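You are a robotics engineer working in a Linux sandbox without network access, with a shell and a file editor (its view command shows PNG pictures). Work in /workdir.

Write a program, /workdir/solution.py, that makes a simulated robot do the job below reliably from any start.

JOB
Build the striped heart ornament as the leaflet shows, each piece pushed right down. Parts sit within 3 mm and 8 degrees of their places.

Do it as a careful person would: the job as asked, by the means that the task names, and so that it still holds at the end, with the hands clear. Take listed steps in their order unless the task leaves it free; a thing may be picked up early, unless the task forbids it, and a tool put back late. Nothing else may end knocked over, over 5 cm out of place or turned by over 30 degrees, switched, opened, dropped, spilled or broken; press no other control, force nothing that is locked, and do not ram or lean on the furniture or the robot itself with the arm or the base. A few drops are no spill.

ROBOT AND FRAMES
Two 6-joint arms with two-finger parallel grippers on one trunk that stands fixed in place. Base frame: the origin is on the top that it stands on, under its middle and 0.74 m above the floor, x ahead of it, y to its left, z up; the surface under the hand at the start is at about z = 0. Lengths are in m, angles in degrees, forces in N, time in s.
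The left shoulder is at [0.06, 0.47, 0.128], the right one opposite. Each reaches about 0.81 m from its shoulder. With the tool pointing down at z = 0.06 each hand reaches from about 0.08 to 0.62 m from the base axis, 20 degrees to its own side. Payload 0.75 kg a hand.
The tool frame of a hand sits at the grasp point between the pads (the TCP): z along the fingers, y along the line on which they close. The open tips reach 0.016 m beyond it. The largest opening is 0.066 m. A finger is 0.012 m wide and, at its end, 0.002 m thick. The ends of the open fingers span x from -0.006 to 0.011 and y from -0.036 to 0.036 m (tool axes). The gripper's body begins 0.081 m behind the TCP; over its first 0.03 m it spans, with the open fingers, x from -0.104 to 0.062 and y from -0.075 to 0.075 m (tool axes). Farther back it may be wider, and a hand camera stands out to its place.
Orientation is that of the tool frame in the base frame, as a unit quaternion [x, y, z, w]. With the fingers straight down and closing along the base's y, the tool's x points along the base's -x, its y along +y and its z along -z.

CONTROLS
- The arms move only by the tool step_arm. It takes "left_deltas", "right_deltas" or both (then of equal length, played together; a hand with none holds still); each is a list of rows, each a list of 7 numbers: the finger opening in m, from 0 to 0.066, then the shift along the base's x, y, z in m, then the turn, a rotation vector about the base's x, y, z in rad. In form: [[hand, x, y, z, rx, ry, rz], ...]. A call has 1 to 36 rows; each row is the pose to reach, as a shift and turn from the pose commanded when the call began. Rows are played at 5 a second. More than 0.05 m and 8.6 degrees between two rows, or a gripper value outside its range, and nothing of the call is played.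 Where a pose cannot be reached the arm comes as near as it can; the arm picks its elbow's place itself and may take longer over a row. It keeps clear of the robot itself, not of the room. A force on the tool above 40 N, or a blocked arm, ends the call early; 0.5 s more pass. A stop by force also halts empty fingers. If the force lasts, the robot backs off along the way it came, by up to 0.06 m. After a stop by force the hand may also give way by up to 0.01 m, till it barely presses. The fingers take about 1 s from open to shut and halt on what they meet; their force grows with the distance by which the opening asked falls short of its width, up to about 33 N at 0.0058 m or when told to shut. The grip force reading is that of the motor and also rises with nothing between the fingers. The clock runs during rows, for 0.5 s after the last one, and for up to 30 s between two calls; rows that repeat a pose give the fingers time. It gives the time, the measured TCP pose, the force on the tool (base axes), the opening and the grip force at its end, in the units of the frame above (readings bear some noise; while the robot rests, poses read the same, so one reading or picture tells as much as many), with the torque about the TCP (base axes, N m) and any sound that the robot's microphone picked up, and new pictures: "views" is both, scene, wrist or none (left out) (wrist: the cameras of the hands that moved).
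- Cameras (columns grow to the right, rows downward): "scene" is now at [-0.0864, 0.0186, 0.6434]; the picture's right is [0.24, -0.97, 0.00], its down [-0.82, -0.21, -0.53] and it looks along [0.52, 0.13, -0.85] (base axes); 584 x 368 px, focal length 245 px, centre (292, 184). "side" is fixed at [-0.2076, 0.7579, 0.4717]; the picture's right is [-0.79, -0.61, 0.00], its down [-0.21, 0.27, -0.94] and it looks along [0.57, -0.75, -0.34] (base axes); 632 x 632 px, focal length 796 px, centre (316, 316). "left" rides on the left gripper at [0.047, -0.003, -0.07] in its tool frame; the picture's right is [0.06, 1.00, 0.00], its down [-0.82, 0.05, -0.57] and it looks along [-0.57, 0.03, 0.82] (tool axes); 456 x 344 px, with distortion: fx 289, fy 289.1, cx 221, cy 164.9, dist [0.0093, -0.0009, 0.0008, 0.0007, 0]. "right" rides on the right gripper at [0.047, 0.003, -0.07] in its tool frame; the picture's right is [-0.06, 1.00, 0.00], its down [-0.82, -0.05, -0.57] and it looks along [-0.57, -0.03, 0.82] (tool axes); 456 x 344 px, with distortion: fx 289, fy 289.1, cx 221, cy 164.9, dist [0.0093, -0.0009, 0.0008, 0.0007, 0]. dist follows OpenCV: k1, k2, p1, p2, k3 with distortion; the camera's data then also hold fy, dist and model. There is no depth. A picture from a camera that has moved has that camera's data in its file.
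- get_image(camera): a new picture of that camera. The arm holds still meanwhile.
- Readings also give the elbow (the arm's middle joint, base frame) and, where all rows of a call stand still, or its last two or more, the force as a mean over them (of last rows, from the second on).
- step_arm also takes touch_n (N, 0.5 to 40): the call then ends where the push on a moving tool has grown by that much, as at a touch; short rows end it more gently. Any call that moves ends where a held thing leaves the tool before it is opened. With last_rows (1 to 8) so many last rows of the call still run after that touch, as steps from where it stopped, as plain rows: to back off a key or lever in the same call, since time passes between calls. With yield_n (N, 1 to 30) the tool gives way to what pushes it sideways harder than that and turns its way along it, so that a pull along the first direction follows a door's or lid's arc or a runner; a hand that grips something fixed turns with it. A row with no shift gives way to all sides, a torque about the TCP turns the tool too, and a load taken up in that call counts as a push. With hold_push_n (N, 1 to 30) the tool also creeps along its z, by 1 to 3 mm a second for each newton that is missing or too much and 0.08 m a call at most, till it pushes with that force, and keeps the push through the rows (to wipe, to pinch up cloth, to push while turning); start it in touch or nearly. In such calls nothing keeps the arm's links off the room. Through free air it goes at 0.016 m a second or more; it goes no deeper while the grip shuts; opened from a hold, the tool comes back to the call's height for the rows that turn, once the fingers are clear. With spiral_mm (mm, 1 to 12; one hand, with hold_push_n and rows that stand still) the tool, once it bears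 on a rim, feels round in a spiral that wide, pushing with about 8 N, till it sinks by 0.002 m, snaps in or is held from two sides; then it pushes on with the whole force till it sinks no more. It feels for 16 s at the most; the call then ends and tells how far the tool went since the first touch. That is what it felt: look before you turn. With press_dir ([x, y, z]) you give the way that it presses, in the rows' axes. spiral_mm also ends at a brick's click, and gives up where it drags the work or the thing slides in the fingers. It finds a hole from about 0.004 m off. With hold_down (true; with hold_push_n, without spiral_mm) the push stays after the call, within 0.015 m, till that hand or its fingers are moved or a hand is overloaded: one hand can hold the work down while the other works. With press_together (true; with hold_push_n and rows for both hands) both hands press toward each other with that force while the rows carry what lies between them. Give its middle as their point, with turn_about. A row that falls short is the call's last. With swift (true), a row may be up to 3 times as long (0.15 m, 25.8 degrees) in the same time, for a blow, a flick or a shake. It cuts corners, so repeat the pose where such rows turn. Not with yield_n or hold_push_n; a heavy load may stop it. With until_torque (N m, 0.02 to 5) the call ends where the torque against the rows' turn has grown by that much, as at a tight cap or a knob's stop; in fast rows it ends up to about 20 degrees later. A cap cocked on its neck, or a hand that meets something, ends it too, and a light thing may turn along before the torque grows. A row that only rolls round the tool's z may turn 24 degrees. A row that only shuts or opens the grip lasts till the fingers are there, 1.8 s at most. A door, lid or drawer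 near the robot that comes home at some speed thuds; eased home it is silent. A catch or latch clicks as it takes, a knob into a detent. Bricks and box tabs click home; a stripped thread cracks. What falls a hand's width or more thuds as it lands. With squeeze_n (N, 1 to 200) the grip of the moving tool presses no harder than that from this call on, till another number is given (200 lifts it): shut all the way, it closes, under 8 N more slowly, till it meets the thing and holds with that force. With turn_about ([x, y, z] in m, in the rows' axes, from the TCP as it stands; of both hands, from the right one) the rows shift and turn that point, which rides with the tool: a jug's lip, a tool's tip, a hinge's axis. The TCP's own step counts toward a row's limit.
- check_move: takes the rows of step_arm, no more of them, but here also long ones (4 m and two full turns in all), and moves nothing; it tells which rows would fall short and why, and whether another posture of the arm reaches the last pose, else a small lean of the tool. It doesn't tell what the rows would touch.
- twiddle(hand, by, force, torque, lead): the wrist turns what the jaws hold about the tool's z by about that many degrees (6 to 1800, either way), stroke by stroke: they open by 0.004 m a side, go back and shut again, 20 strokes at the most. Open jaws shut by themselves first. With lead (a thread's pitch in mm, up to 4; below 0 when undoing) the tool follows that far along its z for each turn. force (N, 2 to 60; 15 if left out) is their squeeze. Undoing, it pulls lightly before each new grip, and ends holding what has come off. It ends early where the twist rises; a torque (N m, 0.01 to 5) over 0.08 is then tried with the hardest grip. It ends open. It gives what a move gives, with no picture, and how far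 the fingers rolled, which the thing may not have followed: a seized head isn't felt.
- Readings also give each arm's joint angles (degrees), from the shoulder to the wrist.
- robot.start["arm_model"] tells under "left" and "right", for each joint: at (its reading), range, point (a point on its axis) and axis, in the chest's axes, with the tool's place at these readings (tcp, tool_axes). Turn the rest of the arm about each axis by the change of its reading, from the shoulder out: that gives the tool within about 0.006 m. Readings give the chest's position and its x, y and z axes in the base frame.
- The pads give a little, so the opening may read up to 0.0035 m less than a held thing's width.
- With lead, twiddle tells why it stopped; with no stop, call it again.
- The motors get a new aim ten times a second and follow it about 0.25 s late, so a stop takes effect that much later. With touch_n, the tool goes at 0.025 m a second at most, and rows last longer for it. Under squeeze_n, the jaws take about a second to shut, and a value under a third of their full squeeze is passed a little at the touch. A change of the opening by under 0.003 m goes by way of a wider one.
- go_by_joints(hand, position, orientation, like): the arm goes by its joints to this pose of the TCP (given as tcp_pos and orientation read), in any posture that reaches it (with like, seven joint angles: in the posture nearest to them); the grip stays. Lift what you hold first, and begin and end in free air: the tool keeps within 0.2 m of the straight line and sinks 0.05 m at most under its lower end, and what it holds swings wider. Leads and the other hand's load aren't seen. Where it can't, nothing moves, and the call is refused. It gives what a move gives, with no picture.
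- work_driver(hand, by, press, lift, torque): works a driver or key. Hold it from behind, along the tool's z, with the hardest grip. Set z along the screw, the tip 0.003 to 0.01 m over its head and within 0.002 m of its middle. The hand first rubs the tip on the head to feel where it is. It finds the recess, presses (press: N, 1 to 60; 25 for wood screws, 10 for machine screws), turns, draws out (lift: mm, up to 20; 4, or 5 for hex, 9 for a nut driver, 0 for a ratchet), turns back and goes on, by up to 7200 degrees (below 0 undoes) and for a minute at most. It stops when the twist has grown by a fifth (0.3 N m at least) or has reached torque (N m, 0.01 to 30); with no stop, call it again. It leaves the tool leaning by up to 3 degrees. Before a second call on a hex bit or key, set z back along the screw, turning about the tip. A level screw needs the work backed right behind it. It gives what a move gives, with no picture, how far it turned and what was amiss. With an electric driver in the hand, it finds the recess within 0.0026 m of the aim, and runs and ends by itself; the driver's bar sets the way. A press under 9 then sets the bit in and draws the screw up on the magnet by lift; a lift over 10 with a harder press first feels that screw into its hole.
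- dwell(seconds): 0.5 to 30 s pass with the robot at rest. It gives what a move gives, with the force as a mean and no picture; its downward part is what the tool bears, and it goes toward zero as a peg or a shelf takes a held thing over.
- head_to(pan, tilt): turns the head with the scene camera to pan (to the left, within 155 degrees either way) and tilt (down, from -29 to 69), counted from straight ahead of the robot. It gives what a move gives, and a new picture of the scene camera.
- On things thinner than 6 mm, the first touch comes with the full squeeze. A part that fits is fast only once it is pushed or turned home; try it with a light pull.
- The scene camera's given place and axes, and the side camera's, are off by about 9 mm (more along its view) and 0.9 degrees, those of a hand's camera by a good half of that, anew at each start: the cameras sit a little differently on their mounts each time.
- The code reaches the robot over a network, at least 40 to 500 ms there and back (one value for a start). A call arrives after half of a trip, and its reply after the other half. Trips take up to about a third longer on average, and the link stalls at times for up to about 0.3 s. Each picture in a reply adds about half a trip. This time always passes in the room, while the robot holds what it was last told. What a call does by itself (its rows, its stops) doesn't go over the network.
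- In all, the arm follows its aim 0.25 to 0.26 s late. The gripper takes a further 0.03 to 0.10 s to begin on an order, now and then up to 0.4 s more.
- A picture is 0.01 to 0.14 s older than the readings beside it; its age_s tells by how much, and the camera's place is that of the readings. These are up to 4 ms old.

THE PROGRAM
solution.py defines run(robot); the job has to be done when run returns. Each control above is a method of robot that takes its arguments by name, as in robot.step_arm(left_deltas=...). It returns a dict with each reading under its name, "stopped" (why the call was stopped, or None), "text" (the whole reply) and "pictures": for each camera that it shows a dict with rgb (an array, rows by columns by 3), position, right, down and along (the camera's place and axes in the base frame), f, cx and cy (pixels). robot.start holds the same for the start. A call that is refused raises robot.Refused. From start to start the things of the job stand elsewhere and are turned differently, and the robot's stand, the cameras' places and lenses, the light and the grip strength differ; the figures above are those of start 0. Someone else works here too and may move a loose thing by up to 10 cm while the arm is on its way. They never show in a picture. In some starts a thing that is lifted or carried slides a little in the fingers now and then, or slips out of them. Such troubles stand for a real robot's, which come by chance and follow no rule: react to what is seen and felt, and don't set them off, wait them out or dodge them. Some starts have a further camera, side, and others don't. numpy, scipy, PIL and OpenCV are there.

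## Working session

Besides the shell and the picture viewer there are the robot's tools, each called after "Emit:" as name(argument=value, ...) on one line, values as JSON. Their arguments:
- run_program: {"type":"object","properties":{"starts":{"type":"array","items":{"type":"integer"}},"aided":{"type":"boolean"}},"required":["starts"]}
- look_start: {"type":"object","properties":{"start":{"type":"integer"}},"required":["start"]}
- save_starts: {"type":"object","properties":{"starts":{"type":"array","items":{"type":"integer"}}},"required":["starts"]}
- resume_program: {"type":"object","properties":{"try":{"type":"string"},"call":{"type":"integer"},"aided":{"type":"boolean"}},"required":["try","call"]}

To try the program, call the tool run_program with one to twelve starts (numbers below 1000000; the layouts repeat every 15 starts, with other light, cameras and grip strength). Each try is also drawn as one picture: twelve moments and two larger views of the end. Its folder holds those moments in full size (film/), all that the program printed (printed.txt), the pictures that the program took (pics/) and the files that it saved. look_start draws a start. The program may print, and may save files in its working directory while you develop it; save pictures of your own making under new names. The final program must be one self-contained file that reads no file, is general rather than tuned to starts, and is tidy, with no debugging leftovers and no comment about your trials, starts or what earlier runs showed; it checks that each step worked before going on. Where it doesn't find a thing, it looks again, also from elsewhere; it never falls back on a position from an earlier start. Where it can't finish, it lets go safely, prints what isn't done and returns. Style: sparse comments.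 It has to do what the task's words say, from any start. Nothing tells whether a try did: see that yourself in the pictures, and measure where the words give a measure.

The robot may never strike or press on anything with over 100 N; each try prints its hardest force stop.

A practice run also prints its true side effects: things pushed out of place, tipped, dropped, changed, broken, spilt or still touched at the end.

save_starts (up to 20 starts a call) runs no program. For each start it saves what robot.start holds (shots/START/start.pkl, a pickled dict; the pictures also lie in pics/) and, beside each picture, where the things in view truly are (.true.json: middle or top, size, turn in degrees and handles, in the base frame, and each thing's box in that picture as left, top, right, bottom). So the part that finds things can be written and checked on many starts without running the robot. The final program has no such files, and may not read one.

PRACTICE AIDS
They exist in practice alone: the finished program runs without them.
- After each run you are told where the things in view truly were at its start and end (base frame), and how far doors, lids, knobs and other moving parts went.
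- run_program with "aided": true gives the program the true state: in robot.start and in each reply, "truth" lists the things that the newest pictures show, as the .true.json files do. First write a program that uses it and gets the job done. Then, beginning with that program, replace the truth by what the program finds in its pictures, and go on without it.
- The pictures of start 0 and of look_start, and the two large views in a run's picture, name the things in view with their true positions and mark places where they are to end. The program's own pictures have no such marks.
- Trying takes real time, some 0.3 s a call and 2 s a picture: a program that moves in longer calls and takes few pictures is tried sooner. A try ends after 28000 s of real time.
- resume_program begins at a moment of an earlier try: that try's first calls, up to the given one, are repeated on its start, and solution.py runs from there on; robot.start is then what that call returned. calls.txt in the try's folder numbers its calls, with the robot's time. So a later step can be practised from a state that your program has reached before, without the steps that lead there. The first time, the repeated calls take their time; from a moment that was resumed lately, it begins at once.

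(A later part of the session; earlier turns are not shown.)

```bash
        """Slides a thing over the bench in each stance; gives the best (score, pose), well apart."""
        self.mask_arms(view)
        eye = inv(self.camera(view))
        height = np.mean([T[2, 3] for T in stances])
        reach = norm(apply(eye, np.r_[area.mean(0), height]))
        factor = max(1, int(1.4 * MM * view.focal[0] / reach))
        view = view.shrunk(factor) if factor > 1 else view
        step = 1.1 * reach / view.focal[0]
        cells = box(np.arange(-10, 11), np.arange(-10, 11), [0]) * step
        tiles = box(*[np.arange(low + 10 * step, high + 10 * step, 21 * step) for low, high in area.T], [0])
        painted = cv2.dilate(cv2.blur(view.likeness(thing.colour), (3, 3)), np.ones((9, 9)))
        found = []
        for tile in tiles:
            pixels = view.project(apply(eye, tile + cells + [0, 0, height]))
            likely = ((pixels > 0) & (pixels < view.size)).all(1)
            if thing.colour != "pale":
                likely &= sample(painted, pixels[None])[0] > 0.5
            if not likely.any():
                continue
            places, offsets = tile + cells[likely], pixels[likely] - pixels[likely].mean(0)
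            for stance in stances:
                line = view.outline(thing.shape, eye @ shift(*places.mean(0)) @ stance, clip=False)
                line = Outline(*[column[::1 + len(column) // 120] for column in line])
                scores = view.agreement(line, thing.colour, offsets)
                found.append((scores.max(), shift(*places[scores.argmax()]) @ stance))
        best = []
        for score, pose in sorted(found, key=lambda pair: -pair[0]):
            if len(best) < 5 and all(distance(pose, other) > 0.025 for _, other in best):
                best.append((score, pose))
        return best


def stances(shape, rests, floor, step, around=None):
    """The different ways in which a shape can lie over the origin."""
    poses = []
    for rest in rests:
        period = next(a for a in (30, 90, 180, 360)
                      if any(angle_between(turn("z", a) @ rest, rest @ twin) < 1 for twin in shape.twins))
        angles = np.arange(0, period, step) if period > 30 else [0]
        if around is not None:
            angles = around + step * np.arange(-6, 7)
        poses += [shift(z=floor - shape.foot(rest)) @ turn("z", a) @ rest for a in angles]
    return poses
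E
cat > dev/build.py <<'E'
import glob,sys
src='\n\n'.join(open(f).read() for f in sorted(glob.glob('/workdir/src/*.py')))
open('/workdir/dev/sol.py','w').write(src)
if len(sys.argv)>1:
    open('/workdir/solution.py','w').write(src+''.join('\n\n'+open(f'/workdir/dev/{n}.py').read() for n in sys.argv[1:] if n!='final'))
E
cat > dev/tdet.py <<'E'
import os;os.environ['OPENBLAS_NUM_THREADS']='1'
from sol import *
import pickle,json,time,sys
np.set_printoptions(precision=2,suppress=True,linewidth=200)
TH=[Thing('cast',BASE,'stone'),Thing('heart',BOARD,'pale'),Thing('striped',LEAFLET,'white'),Thing('square',dowel_shape(),'pale'),Thing('holder',HOLDER,'pale'),Thing('wooden',spool_shape(),'pale'),Thing('purple',slat_shape(26,70),'purple'),Thing('blue',slat_shape(70,110),'blue'),Thing('white',slat_shape(110,142),'white'),Thing('teal',slat_shape(142,162),'teal'),Thing('pink',slat_shape(162,168,True),'pink'),Thing('red',lobe_shape(),'red')]
for s in map(int,sys.argv[1:]):
    st=pickle.load(open(f'../shots/{s}/start.pkl','rb'));tr=json.load(open(f'../shots/{s}/pics/000_scene.true.json'))['things']
    w=World(TH,st);v=[v for v in w.take(st) if v.camera=='scene'][0];out=[];t0=time.time()
    for t in TH:
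        if t.name=='heart': r=w.search(v,t,stances(t.shape,t.shape.rests,0,1,90),base[:2,3]+np.array([[-.06],[.1]]))
        elif t.name=='striped': r=w.search(v,t,stances(t.shape,t.shape.rests,0,3,0))
        else: r=w.search(v,t,stances(t.shape,t.shape.rests[:1],.009,6 if t.name not in('square','cast','holder') else 15))
        if t.name=='cast': base=r[0][1]
        cs=[np.array(x['centre'][:2])-[.096*(t.name=='striped'),0] for x in tr if x['name'].startswith(t.name.replace('holder','square')) and 'sock' not in x['name']]
        d=[min([norm(p[:2,3]-c) for c in cs],default=1) for _,p in r]
        g=[sc for (sc,_),e in zip(r,d) if e<.035];b=[sc for (sc,_),e in zip(r,d) if e>.09]
        out.append(f"{t.name[:3]} {100*max(g,default=0):2.0f}/{100*max(b,default=0):2.0f}{'!' if not d or d[0]>.035 else ' '}")
    print(f'{s:2d}',*out,round(time.time()-t0),flush=True)
E
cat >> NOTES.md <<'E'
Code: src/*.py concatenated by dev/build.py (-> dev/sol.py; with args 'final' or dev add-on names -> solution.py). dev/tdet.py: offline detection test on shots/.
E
cd dev; python3 build.py; (python3 tdet.py 0 1 2 3 4 5 6 7 > /tmp/a.txt &  python3 tdet.py 8 9 10 11 12 13 14 > /tmp/b.txt; wait); cat /tmp/a.txt /tmp/b.txt
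```

```text
 0 cas 65/38  hea 49/48! str 44/26  squ  0/34! hol  0/44! woo 41/33  pur 64/ 0  blu 75/50  whi 75/51  tea 70/ 0  pin 53/33  red 78/42  29
 1 cas 66/38  hea 47/39  str 35/24  squ  0/36! hol  0/39! woo 43/29  pur 66/ 0  blu 39/21  whi 64/46  tea 82/36  pin 72/36  red 80/35  27
 2 cas 70/34  hea 40/33! str 38/25  squ  0/30! hol  0/38! woo 41/26  pur 71/ 0  blu 71/32  whi 66/49  tea 60/ 0  pin 65/ 0  red 78/31  39
 3 cas 71/34  hea 50/45  str 30/26  squ  0/32! hol  0/41! woo 44/31  pur 77/ 0  blu 85/43  whi 60/42  tea 90/ 0  pin 66/33  red 85/44  32
 4 cas 70/37  hea 51/ 0  str 30/20  squ  0/36! hol  0/40! woo  0/34! pur 74/ 0  blu 60/30  whi 60/47  tea 42/ 0  pin 66/27  red 78/39  29
 5 cas 70/36  hea 47/44  str 39/27  squ  0/32! hol  0/38! woo 35/30  pur 61/ 0  blu 64/ 0  whi 78/48  tea 82/ 0  pin 60/31  red 76/40  31
 6 cas 56/37  hea 43/46! str 45/30  squ  0/29! hol  0/38! woo 44/29  pur 73/ 0  blu 62/42  whi 78/49  tea 70/33  pin 71/29  red 75/39  34
 7 cas 72/39  hea 47/43  str 39/27  squ  0/35! hol  0/41! woo 46/31  pur 57/ 0  blu 59/ 0  whi 76/49  tea 76/ 0  pin 70/36  red 75/39  30
 8 cas 48/35  hea 55/46  str 34/28  squ  0/32! hol  0/45! woo  0/33! pur 64/ 0  blu 57/49  whi 69/45  tea 68/ 0  pin 66/30  red 79/36  25
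 9 cas 63/39  hea 55/49  str 38/28  squ  0/34! hol  0/40! woo 32/30  pur 76/ 0  blu 66/43  whi 65/48  tea 75/ 0  pin 71/31  red 80/39  29
10 cas 69/38  hea 54/51  str 42/32  squ  0/30! hol  0/42! woo 42/30  pur 70/ 0  blu 87/40  whi 48/48! tea 74/38  pin 64/46  red 79/40  33
11 cas 78/38  hea 48/44  str 33/27  squ  0/33! hol  0/43! woo 32/33! pur 76/ 0  blu 74/42  whi 48/47  tea 83/ 0  pin 71/ 0  red 87/39  34
12 cas 46/32  hea 38/38! str 45/28  squ  0/32! hol  0/37! woo 40/29  pur 33/ 0  blu 44/38  whi 54/41  tea 64/ 0  pin 62/ 0  red 67/ 0  43
13 cas 51/38  hea 47/38  str 37/25  squ  0/32! hol  0/37! woo 36/26  pur 70/ 0  blu 77/41  whi 62/47  tea 72/ 0  pin 65/ 0  red 77/37  33
14 cas 58/43  hea 51/50! str 38/29  squ  0/33! hol  0/45! woo 33/35! pur 76/ 0  blu 72/49  whi 62/45  tea 86/44  pin 62/ 0  red 83/39  27
```

```bash
cd /workdir && ls -la . src dev exp runs && wc -l src/*.py
```

```text
.:
total 56
drwxr-xr-x 10 agent agent 4096 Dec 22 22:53 .
drwxr-xr-x 22 root  root  4096 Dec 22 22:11 ..
drwxr-xr-x  2 agent agent 4096 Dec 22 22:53 dev
drwxr-xr-x  2 agent agent 4096 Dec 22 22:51 exp
-rw-r--r--  1 agent agent  729 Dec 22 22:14 mont.py
drwxr-xr-x  2 agent agent 4096 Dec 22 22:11 pics
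drwxr-xr-x  9 agent agent 4096 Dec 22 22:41 runs
drwxr-xr-x 32 agent agent 4096 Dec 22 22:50 shots
-rw-r--r--  1 agent agent 8105 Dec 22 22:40 solution.py
drwxr-xr-x  2 agent agent 4096 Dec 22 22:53 src
drwxr-xr-x  3 agent agent 4096 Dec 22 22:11 start0
drwxr-xr-x  2 agent agent 4096 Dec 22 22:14 v

dev:
total 56
drwxr-xr-x  2 agent agent  4096 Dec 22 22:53 .
drwxr-xr-x 10 agent agent  4096 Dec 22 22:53 ..
-rw-r--r--  1 agent agent   295 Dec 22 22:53 build.py
-rw-r--r--  1 agent agent 38052 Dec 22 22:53 sol.py
-rw-r--r--  1 agent agent  1746 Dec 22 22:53 tdet.py

exp:
total 156124
drwxr-xr-x  2 agent agent     4096 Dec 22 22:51 .
drwxr-xr-x 10 agent agent     4096 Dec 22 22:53 ..
-rw-r--r--  1 agent agent 70668249 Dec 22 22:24 cal0.pkl
-rw-r--r--  1 agent agent      621 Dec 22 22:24 cal0.py
-rw-r--r--  1 agent agent 70797109 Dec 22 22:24 cal1.pkl
-rw-r--r--  1 agent agent     2831 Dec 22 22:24 cal1.py
-rw-r--r--  1 agent agent     1235 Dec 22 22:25 cal2.py
-rw-r--r--  1 agent agent 16964514 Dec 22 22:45 carve.pkl
-rw-r--r--  1 agent agent     1721 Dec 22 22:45 carve.py
-rw-r--r--  1 agent agent     2447 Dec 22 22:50 col.py
-rw-r--r--  1 agent agent     2464 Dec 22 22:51 fing.py
-rw-r--r--  1 agent agent  1375520 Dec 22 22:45 hull.npy
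-rw-r--r--  1 agent agent     3321 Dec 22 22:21 lib0.py
-rw-r--r--  1 agent agent     7438 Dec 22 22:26 lib1.py
-rw-r--r--  1 agent agent     7069 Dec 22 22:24 vis0.py
-rw-r--r--  1 agent agent      779 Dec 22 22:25 x3.pkl

runs:
total 36
drwxr-xr-x  9 agent agent 4096 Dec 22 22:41 .
drwxr-xr-x 10 agent agent 4096 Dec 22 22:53 ..
drwxr-xr-x  4 agent agent 4096 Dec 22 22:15 002_start3
drwxr-xr-x  4 agent agent 4096 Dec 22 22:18 003_start3
drwxr-xr-x  4 agent agent 4096 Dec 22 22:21 004_start3
drwxr-xr-x  4 agent agent 4096 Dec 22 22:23 005_start3
drwxr-xr-x  4 agent agent 4096 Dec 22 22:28 006_start3
drwxr-xr-x  4 agent agent 4096 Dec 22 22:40 007_start3
drwxr-xr-x  4 agent agent 4096 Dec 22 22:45 008_start3

src:
total 52
drwxr-xr-x  2 agent agent  4096 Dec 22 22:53 .
drwxr-xr-x 10 agent agent  4096 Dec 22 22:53 ..
-rw-r--r--  1 agent agent  9531 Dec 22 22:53 a_geometry.py
-rw-r--r--  1 agent agent  4006 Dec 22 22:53 b_kinematics.py
-rw-r--r--  1 agent agent 10463 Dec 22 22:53 c_vision.py
-rw-r--r--  1 agent agent 14046 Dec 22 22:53 d_world.py
  276 src/a_geometry.py
  100 src/b_kinematics.py
  194 src/c_vision.py
  281 src/d_world.py
  851 total
```

```bash
cd /workdir && cat src/a_geometry.py src/b_kinematics.py
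```

```text
"""Builds the striped heart ornament.

Wire models of the parts are fitted to every picture. One filter estimates the parts' poses
together with the errors of the arms and cameras, and all moves are planned in that estimate.
Poses are 4 x 4 matrices in metres, angles are in degrees, and shapes are drawn in millimetres.
"""
import itertools
from collections import namedtuple
from functools import cached_property

import cv2
import numpy as np
from scipy.spatial import ConvexHull

MM = 0.001
DEG = np.pi / 180
HANDS = ("left", "right")
OTHER = {"left": "right", "right": "left"}
SIDE = {"left": 1, "right": -1}
norm = np.linalg.norm


class Setback(Exception):
    """A step did not work and has to be tried anew."""


# ---------------------------------------------------------------- poses

def shift(x=0.0, y=0.0, z=0.0):
    T = np.eye(4)
    T[:3, 3] = x, y, z
    return T


def turn(axis, angle):
    i, j = {"x": (1, 2), "y": (2, 0), "z": (0, 1)}[axis]
    T = np.eye(4)
    T[i, i] = T[j, j] = np.cos(angle * DEG)
    T[j, i] = np.sin(angle * DEG)
    T[i, j] = -T[j, i]
    return T


def nudge(twist):
    T = shift(*twist[:3])
    T[:3, :3] = cv2.Rodrigues(np.array(twist[3:], float))[0]
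    return T


def twist_of(T):
    return np.r_[T[:3, 3], cv2.Rodrigues(T[:3, :3].copy())[0].ravel()]


def angle_between(A, B):
    return np.arccos(np.clip((np.sum(A[:3, :3] * B[:3, :3]) - 1) / 2, -1, 1)) / DEG


def distance(A, B):
    return norm(A[:3, 3] - B[:3, 3])


def heading(T):
    return np.arctan2(T[1, 0], T[0, 0]) / DEG


def inv(T):
    U = np.eye(4)
    U[:3, :3] = T[:3, :3].T
    U[:3, 3] = -T[:3, 3] @ T[:3, :3]
    return U


def apply(T, points):
    return points @ T[:3, :3].T + T[:3, 3]


def adjoint(T):
    A = np.zeros((6, 6))
    A[:3, :3] = A[3:, 3:] = T[:3, :3]
    A[:3, 3:] = np.cross(T[:3, 3], T[:3, :3].T).T
    return A


def between(A, B, share):
    return A @ nudge(share * twist_of(inv(A) @ B))


def unit(v):
    return v / np.maximum(norm(v, axis=-1, keepdims=True), 1e-12)


def spread(x, y, z, roll, pitch, yaw):
    return np.r_[np.array([x, y, z]) * MM, np.array([roll, pitch, yaw]) * DEG]


def sigmoid(x):
    return 0.5 + 0.5 * np.tanh(x / 2)


# ---------------------------------------------------------------- shapes

def rectangle(a, b, z, x=0, y=0):
    return np.array([[x + a, y + b, z], [x - a, y + b, z], [x - a, y - b, z], [x + a, y - b, z]], float)


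def oval(a, b, z, corners=32):
    t = np.arange(corners) * 2 * np.pi / corners
    return np.c_[a * np.cos(t), b * np.sin(t), np.full(corners, z)]


def box(xs, ys, zs):
    return np.array(list(itertools.product(xs, ys, zs)), float)


class Solid:
    """The convex hull of some corners."""

    def __init__(self, *corners):
        self.corners = np.concatenate(corners) * MM
        hull = ConvexHull(self.corners)
        low, high = self.corners.min(0), self.corners.max(0)
        bounds = np.r_[np.c_[np.eye(3), -high], np.c_[-np.eye(3), low]]
        self.planes = np.unique(np.r_[hull.equations, bounds].round(6), axis=0)
        self.triangles = self.corners[hull.simplices]
        self.centre = (low + high) / 2
        self.radius = norm(self.corners - self.centre, axis=1).max()

    def skin(self, spacing):
        points = []
        for a, b, c in self.triangles:
            n = int(3 * max(norm(a - b), norm(b - c), norm(c - a)) / spacing) + 1
            i, j = np.triu_indices(n + 1)
            points.append(a + np.outer(i / n, b - a) + np.outer(1 - j / n, c - a))
        points = np.concatenate(points)
        keep = np.unique((points / spacing).round(), axis=0, return_index=True)[1]
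        return np.r_[self.corners, points[keep]]

    def gap(self, points):
        return (points @ self.planes[:, :3].T + self.planes[:, 3]).max(1)

    def blocks(self, eye, points, margin):
        height = self.planes[:, :3] @ eye + self.planes[:, 3] - margin
        slope = (points - eye) @ self.planes[:, :3].T + 1e-12
        t = -height / slope
        return np.where(slope < 0, t, 0).max(1) < np.where(slope > 0, t, 1).min(1)


BODY, HOLE, TRIM = range(3)


class Shape:
    """Solids, and points along their edges with the normals and widths of the two faces there."""

    def __init__(self, rests=(np.eye(4),), twins=(np.eye(4), turn("z", 180)), step=2.5):
        self.rests, self.twins, self.step = rests, twins, step
        self.solids, self.edges = [], []

    def edge(self, a, b, faces, widths, outward, kind):
        count = max(1, round(norm(b - a) / (self.step if norm(b - a) > 15 else 1.5)))
        sharp = kind == HOLE or faces[0] @ faces[1] < 0.8
        rest = np.r_[unit(b - a), faces[0], faces[1], unit(outward), np.array(widths) * MM, sharp, kind]
        self.edges += [np.r_[(a + (b - a) * (k + 0.5) / count) * MM, rest] for k in range(count)]

    def loft(self, A, B, kind=BODY, caps=(True, True)):
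        centre = (A.mean(0) + B.mean(0)) / 2
        up = unit(B.mean(0) - centre)
        N = unit(np.cross(np.roll(A, -1, 0) - A, B - A))
        N *= np.sign(((A - centre) * N).sum(1))[:, None]
        sides = norm(np.roll(A, -1, 0) - A, axis=1)
        for i in range(len(A)):
            for ring, cap, there in ((A, -up, caps[0]), (B, up, caps[1])):
                if there:
                    across = unit(N[i - 1] - up * (N[i - 1] @ up))
                    widths = norm(B[i] - A[i]), np.ptp(ring @ across)
                    self.edge(ring[i - 1], ring[i], (N[i - 1], cap), widths, N[i - 1] + cap, kind)
            self.edge(A[i], B[i], (N[i - 1], N[i]), sides[[i - 1, i]], N[i - 1] + N[i], kind)
        self.solids.append(Solid(A, B))
        return self

    def hole(self, rim):
        face = np.array([0, 0, np.sign(rim[0, 2])])
        for a, b in zip(np.roll(rim, 1, 0), rim):
            self.edge(a, b, (face, face), (12, 12), rim.mean(0) - (a + b) / 2, HOLE)
        return self

    @cached_property
    def table(self):
        return np.array(self.edges)

    @cached_property
    def stretch(self):
        """Numbers the stretches of edge whose points share their errors."""
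        key = np.c_[self.table[:, :3] / (16 * self.step * MM), 1.4 * self.table[:, 12:15], self.table[:, 18]]
        return np.unique(key.round() + 0, axis=0, return_inverse=True)[1].ravel()

    @cached_property
    def corners(self):
        return np.concatenate([solid.corners for solid in self.solids])

    @cached_property
    def skin(self):
        return np.concatenate([solid.skin(8 * MM) for solid in self.solids])

    @cached_property
    def radius(self):
        return norm(self.corners, axis=1).max()

    def foot(self, T):
        return apply(T, self.corners)[:, 2].min()


def slat_shape(bottom, top, tenons=False):
    shape = Shape(rests=[turn("x", a) for a in (0, 90, 180)])
    shape.loft(rectangle(bottom / 2, 11, -11.5), rectangle(top / 2, 11, 11.5)).hole(rectangle(6.5, 6.5, -11.5))
    if not tenons:
        return shape.hole(rectangle(6.5, 6.5, 11.5))
    for x in (-42, 42):
        shape.loft(rectangle(12, 4, 11.5, x), rectangle(12, 4, 21.5, x), TRIM)
        shape.loft(rectangle(12, 4, 21.5, x), rectangle(10, 2, 23.5, x), TRIM, (False, True))
    return shape


def lobe_shape():
    t = np.linspace(0, np.pi, 25)
    arc = np.c_[41.5 * np.cos(t), np.full(25, -11), 40 * np.sin(t) - 20]
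    return Shape(rests=[turn("x", a) for a in (0, 90)]).loft(arc, arc + [0, 22, 0])


def upright_twins(step):
    return [turn("z", a) @ turn("x", b) for b in (0, 180) for a in range(0, 360, step)]


def dowel_shape():
    shape = Shape(rests=[np.eye(4), turn("y", 90)], twins=upright_twins(90))
    shape.loft(rectangle(6, 6, -78.5), rectangle(6, 6, 78.5))
    for end in (-1, 1):
        shape.loft(rectangle(6, 6, 78.5 * end), rectangle(4, 4, 80.5 * end), caps=(False, True))
    return shape


def spool_shape():
    shape = Shape(rests=[np.eye(4), turn("y", 90)], twins=upright_twins(30))
    for radius, low, high in ((16, -17, -8), (12, -8, 8), (16, 8, 17)):
        shape.loft(oval(radius, radius, low), oval(radius, radius, high))
    return shape.hole(oval(8.9, 8.9, 17)).hole(oval(8.9, 8.9, -17))


def leaflet_shape():
    shape = Shape(twins=[np.eye(4)], step=10)
    sheet = np.array([[0, -210, 0], [0, 210, 0], [191, 210, 264], [191, -210, 264]], float)
    shape.loft(sheet, sheet + [1.6, 0, -1.2])
    shape.solids.append(Solid(sheet + [2, 0, 0], box([193], (-210, 210), [0])))
    return shape


def finger_shape(side):
    """A finger whose pad lies at y = 0, with the edges that its own camera sees."""
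    mirror = np.array([1.0, side, 1])
    shape = Shape()
    shape.solids.append(Solid(*[mirror * ring for ring in (
        box((-3, 9), (0, 2.5), [16]), box((-15, 18), (2, 16), [-16]),
        box((-27, 30), (4, 27), [-50]), box((-22, 24), (4, 29), [-72]))]))
    for a, b, outward in (((-1.1, 0.1, 16), (8.8, 0.1, 16), (0, -1, 0)),
                          ((-1.1, 0.1, 16), (-12, 2.9, -16), (-1, -1, 0)),
                          ((8.8, 2, 16), (15.4, 15.4, -16), (1, 0, 0))):
        faces = np.array([[0, 0, 1], [0, 0, -1]])
        shape.edge(mirror * a, mirror * b, faces, (10, 10), mirror * outward, BODY)
    return shape


BOARD_TOP = 9 * MM
BOARD = Shape(step=10).loft(rectangle(360, 150, 0), rectangle(360, 150, 9), TRIM)
HOLDER = Shape(twins=upright_twins(90)).loft(rectangle(20, 20, -10), rectangle(20, 20, 10))
BASE = Shape().loft(oval(80, 55, -16, 64), oval(80, 55, 16, 64)).hole(rectangle(6.2, 6.2, 16))
LEAFLET = leaflet_shape()
FINGERS = {side: finger_shape(side) for side in (1, -1)}
# ---------------------------------------------------------------- arm geometry

SHOULDER = {hand: shift(0.06, 0.47 * SIDE[hand], 0.128) for hand in HANDS}
UPPER_ARM = (0.05955, 0.3)
FOREARM = 0.3
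WRIST = 0.19974
JOINT_AXES = "zyyxyx"
LINKS = [np.eye(4), np.eye(4), shift(UPPER_ARM[0], 0, UPPER_ARM[1]) @ turn("y", -90),
         shift(0.2), shift(FOREARM - 0.2), shift(0.105)]
FLANGE = shift(WRIST - 0.105) @ turn("y", 90)
LINK_MASS = np.array([0, 0.79, 0.32, 0.41, 0.115, 0.6])
LINK_CENTRE = np.array([[0, 0, 0], [20, 0, 226], [105, 0, 0], [51, 0, 0], [47, 0, 10], [8, 0, 25]]) * MM
JOINT_LOW = np.array([-130, -60, 20, -150, 14, -170])
JOINT_HIGH = np.array([130, 67, 165, 150, 122, 170])

PAD = shift(3.5 * MM, 0, 9 * MM)
PALM = [Solid(box((-27, 31), (-77, 77), (-72, -100))),
        Solid(box((-40, 30), (-32, 32), (-80, -225))),
        Solid(box([-105], (-23, 23), [-95]), box([-115], (-23, 23), [-117]), box([-75], (-23, 23), [-137]),
              box([-38], (-23, 23), (-112, -132))),
        Solid(box((42, 62), (-10, 10), (-70, -92)), box([25], (-6, 6), (-80, -92)))]


def joint_frames(hand, q):
    T, frames = SHOULDER[hand], []
    for link, axis, angle in zip(LINKS, JOINT_AXES, q):
        T = T @ link @ turn(axis, angle)
        frames.append(T)
    return np.array(frames)


def tool_at(hand, q):
    return joint_frames(hand, q)[-1] @ FLANGE


def joints_for(hand, T):
    """The elbow-up posture for a tool pose; a pose out of reach gives a straight elbow."""
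    wrist = T[:3, 3] - WRIST * T[:3, 2] - SHOULDER[hand][:3, 3]
    a, b, span = np.hypot(*UPPER_ARM), FOREARM, norm(wrist)
    lean = np.arctan2(np.hypot(*wrist[:2]), wrist[2])
    upper = lean - np.arccos(np.clip((a * a + span * span - b * b) / (2 * a * span), -1, 1))
    lower = (lean + np.arccos(np.clip((b * b + span * span - a * a) / (2 * b * span), -1, 1))) / DEG
    waist = np.arctan2(wrist[1], wrist[0]) / DEG
    shoulder = (upper - np.arctan2(*UPPER_ARM)) / DEG
    R = turn("y", 90 - lower) @ turn("z", -waist) @ T @ turn("y", -90)
    hand_angles = np.arctan2([R[1, 0], np.hypot(R[1, 0], R[2, 0]), R[0, 1]], [-R[2, 0], R[0, 0], R[0, 2]])
    return np.r_[waist, shoulder, lower - shoulder, hand_angles / DEG]


def joint_margin(q):
    return np.minimum(q - JOINT_LOW, JOINT_HIGH - q).min()


def joint_screws(hand, q):
    """Each joint's twist in the base frame, and the torque of gravity about it."""
    frames = joint_frames(hand, q)
    points = frames[:, :3, 3]
    axes = np.array([T[:3, "xyz".index(axis)] for T, axis in zip(frames, JOINT_AXES)])
    centres = np.array([apply(T, c) for T, c in zip(frames, LINK_CENTRE)])
    moments = np.array([LINK_MASS[i:] @ (centres[i:] - points[i]) for i in range(6)])
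    return points, axes, (np.cross(moments, [0, 0, -9.81]) * axes).sum(1)


def hand_solids(T, opening):
    fingers = [(shape.solids[0], T @ shift(y=side * opening / 2)) for side, shape in FINGERS.items()]
    return fingers + [(solid, T) for solid in PALM]


LIMBS = {1: Solid(box((-30, 30), (-45, 45), [0]), box((-30, 85), (-45, 45), [325])),
         2: Solid(box((-25, 320), (-42, 42), (-30, 30)))}


def limb_solids(hand, q):
    frames = joint_frames(hand, q)
    return [(solid, frames[joint]) for joint, solid in LIMBS.items()]


class Reading:
    """An arm's pose and opening as its motors tell them."""

    def __init__(self, hand, tool, opening=0.0):
        self.hand, self.tool, self.opening = hand, tool, opening
        self.q = joints_for(hand, tool)

    @cached_property
    def screws(self):
        return joint_screws(self.hand, self.q)


def read_tool(reply, hand):
    quaternion = unit(np.array(reply[hand + "_orientation"]))
    rotation = 2 * np.arctan2(norm(quaternion[:3]), quaternion[3]) * unit(quaternion[:3])
    return nudge(np.r_[reply[hand + "_tcp_pos"], rotation])


def read_camera(picture):
    u, _, v = np.linalg.svd(np.c_[picture["right"], picture["down"], picture["along"]])
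    T = shift(*picture["position"])
    T[:3, :3] = u @ v
    return T
```

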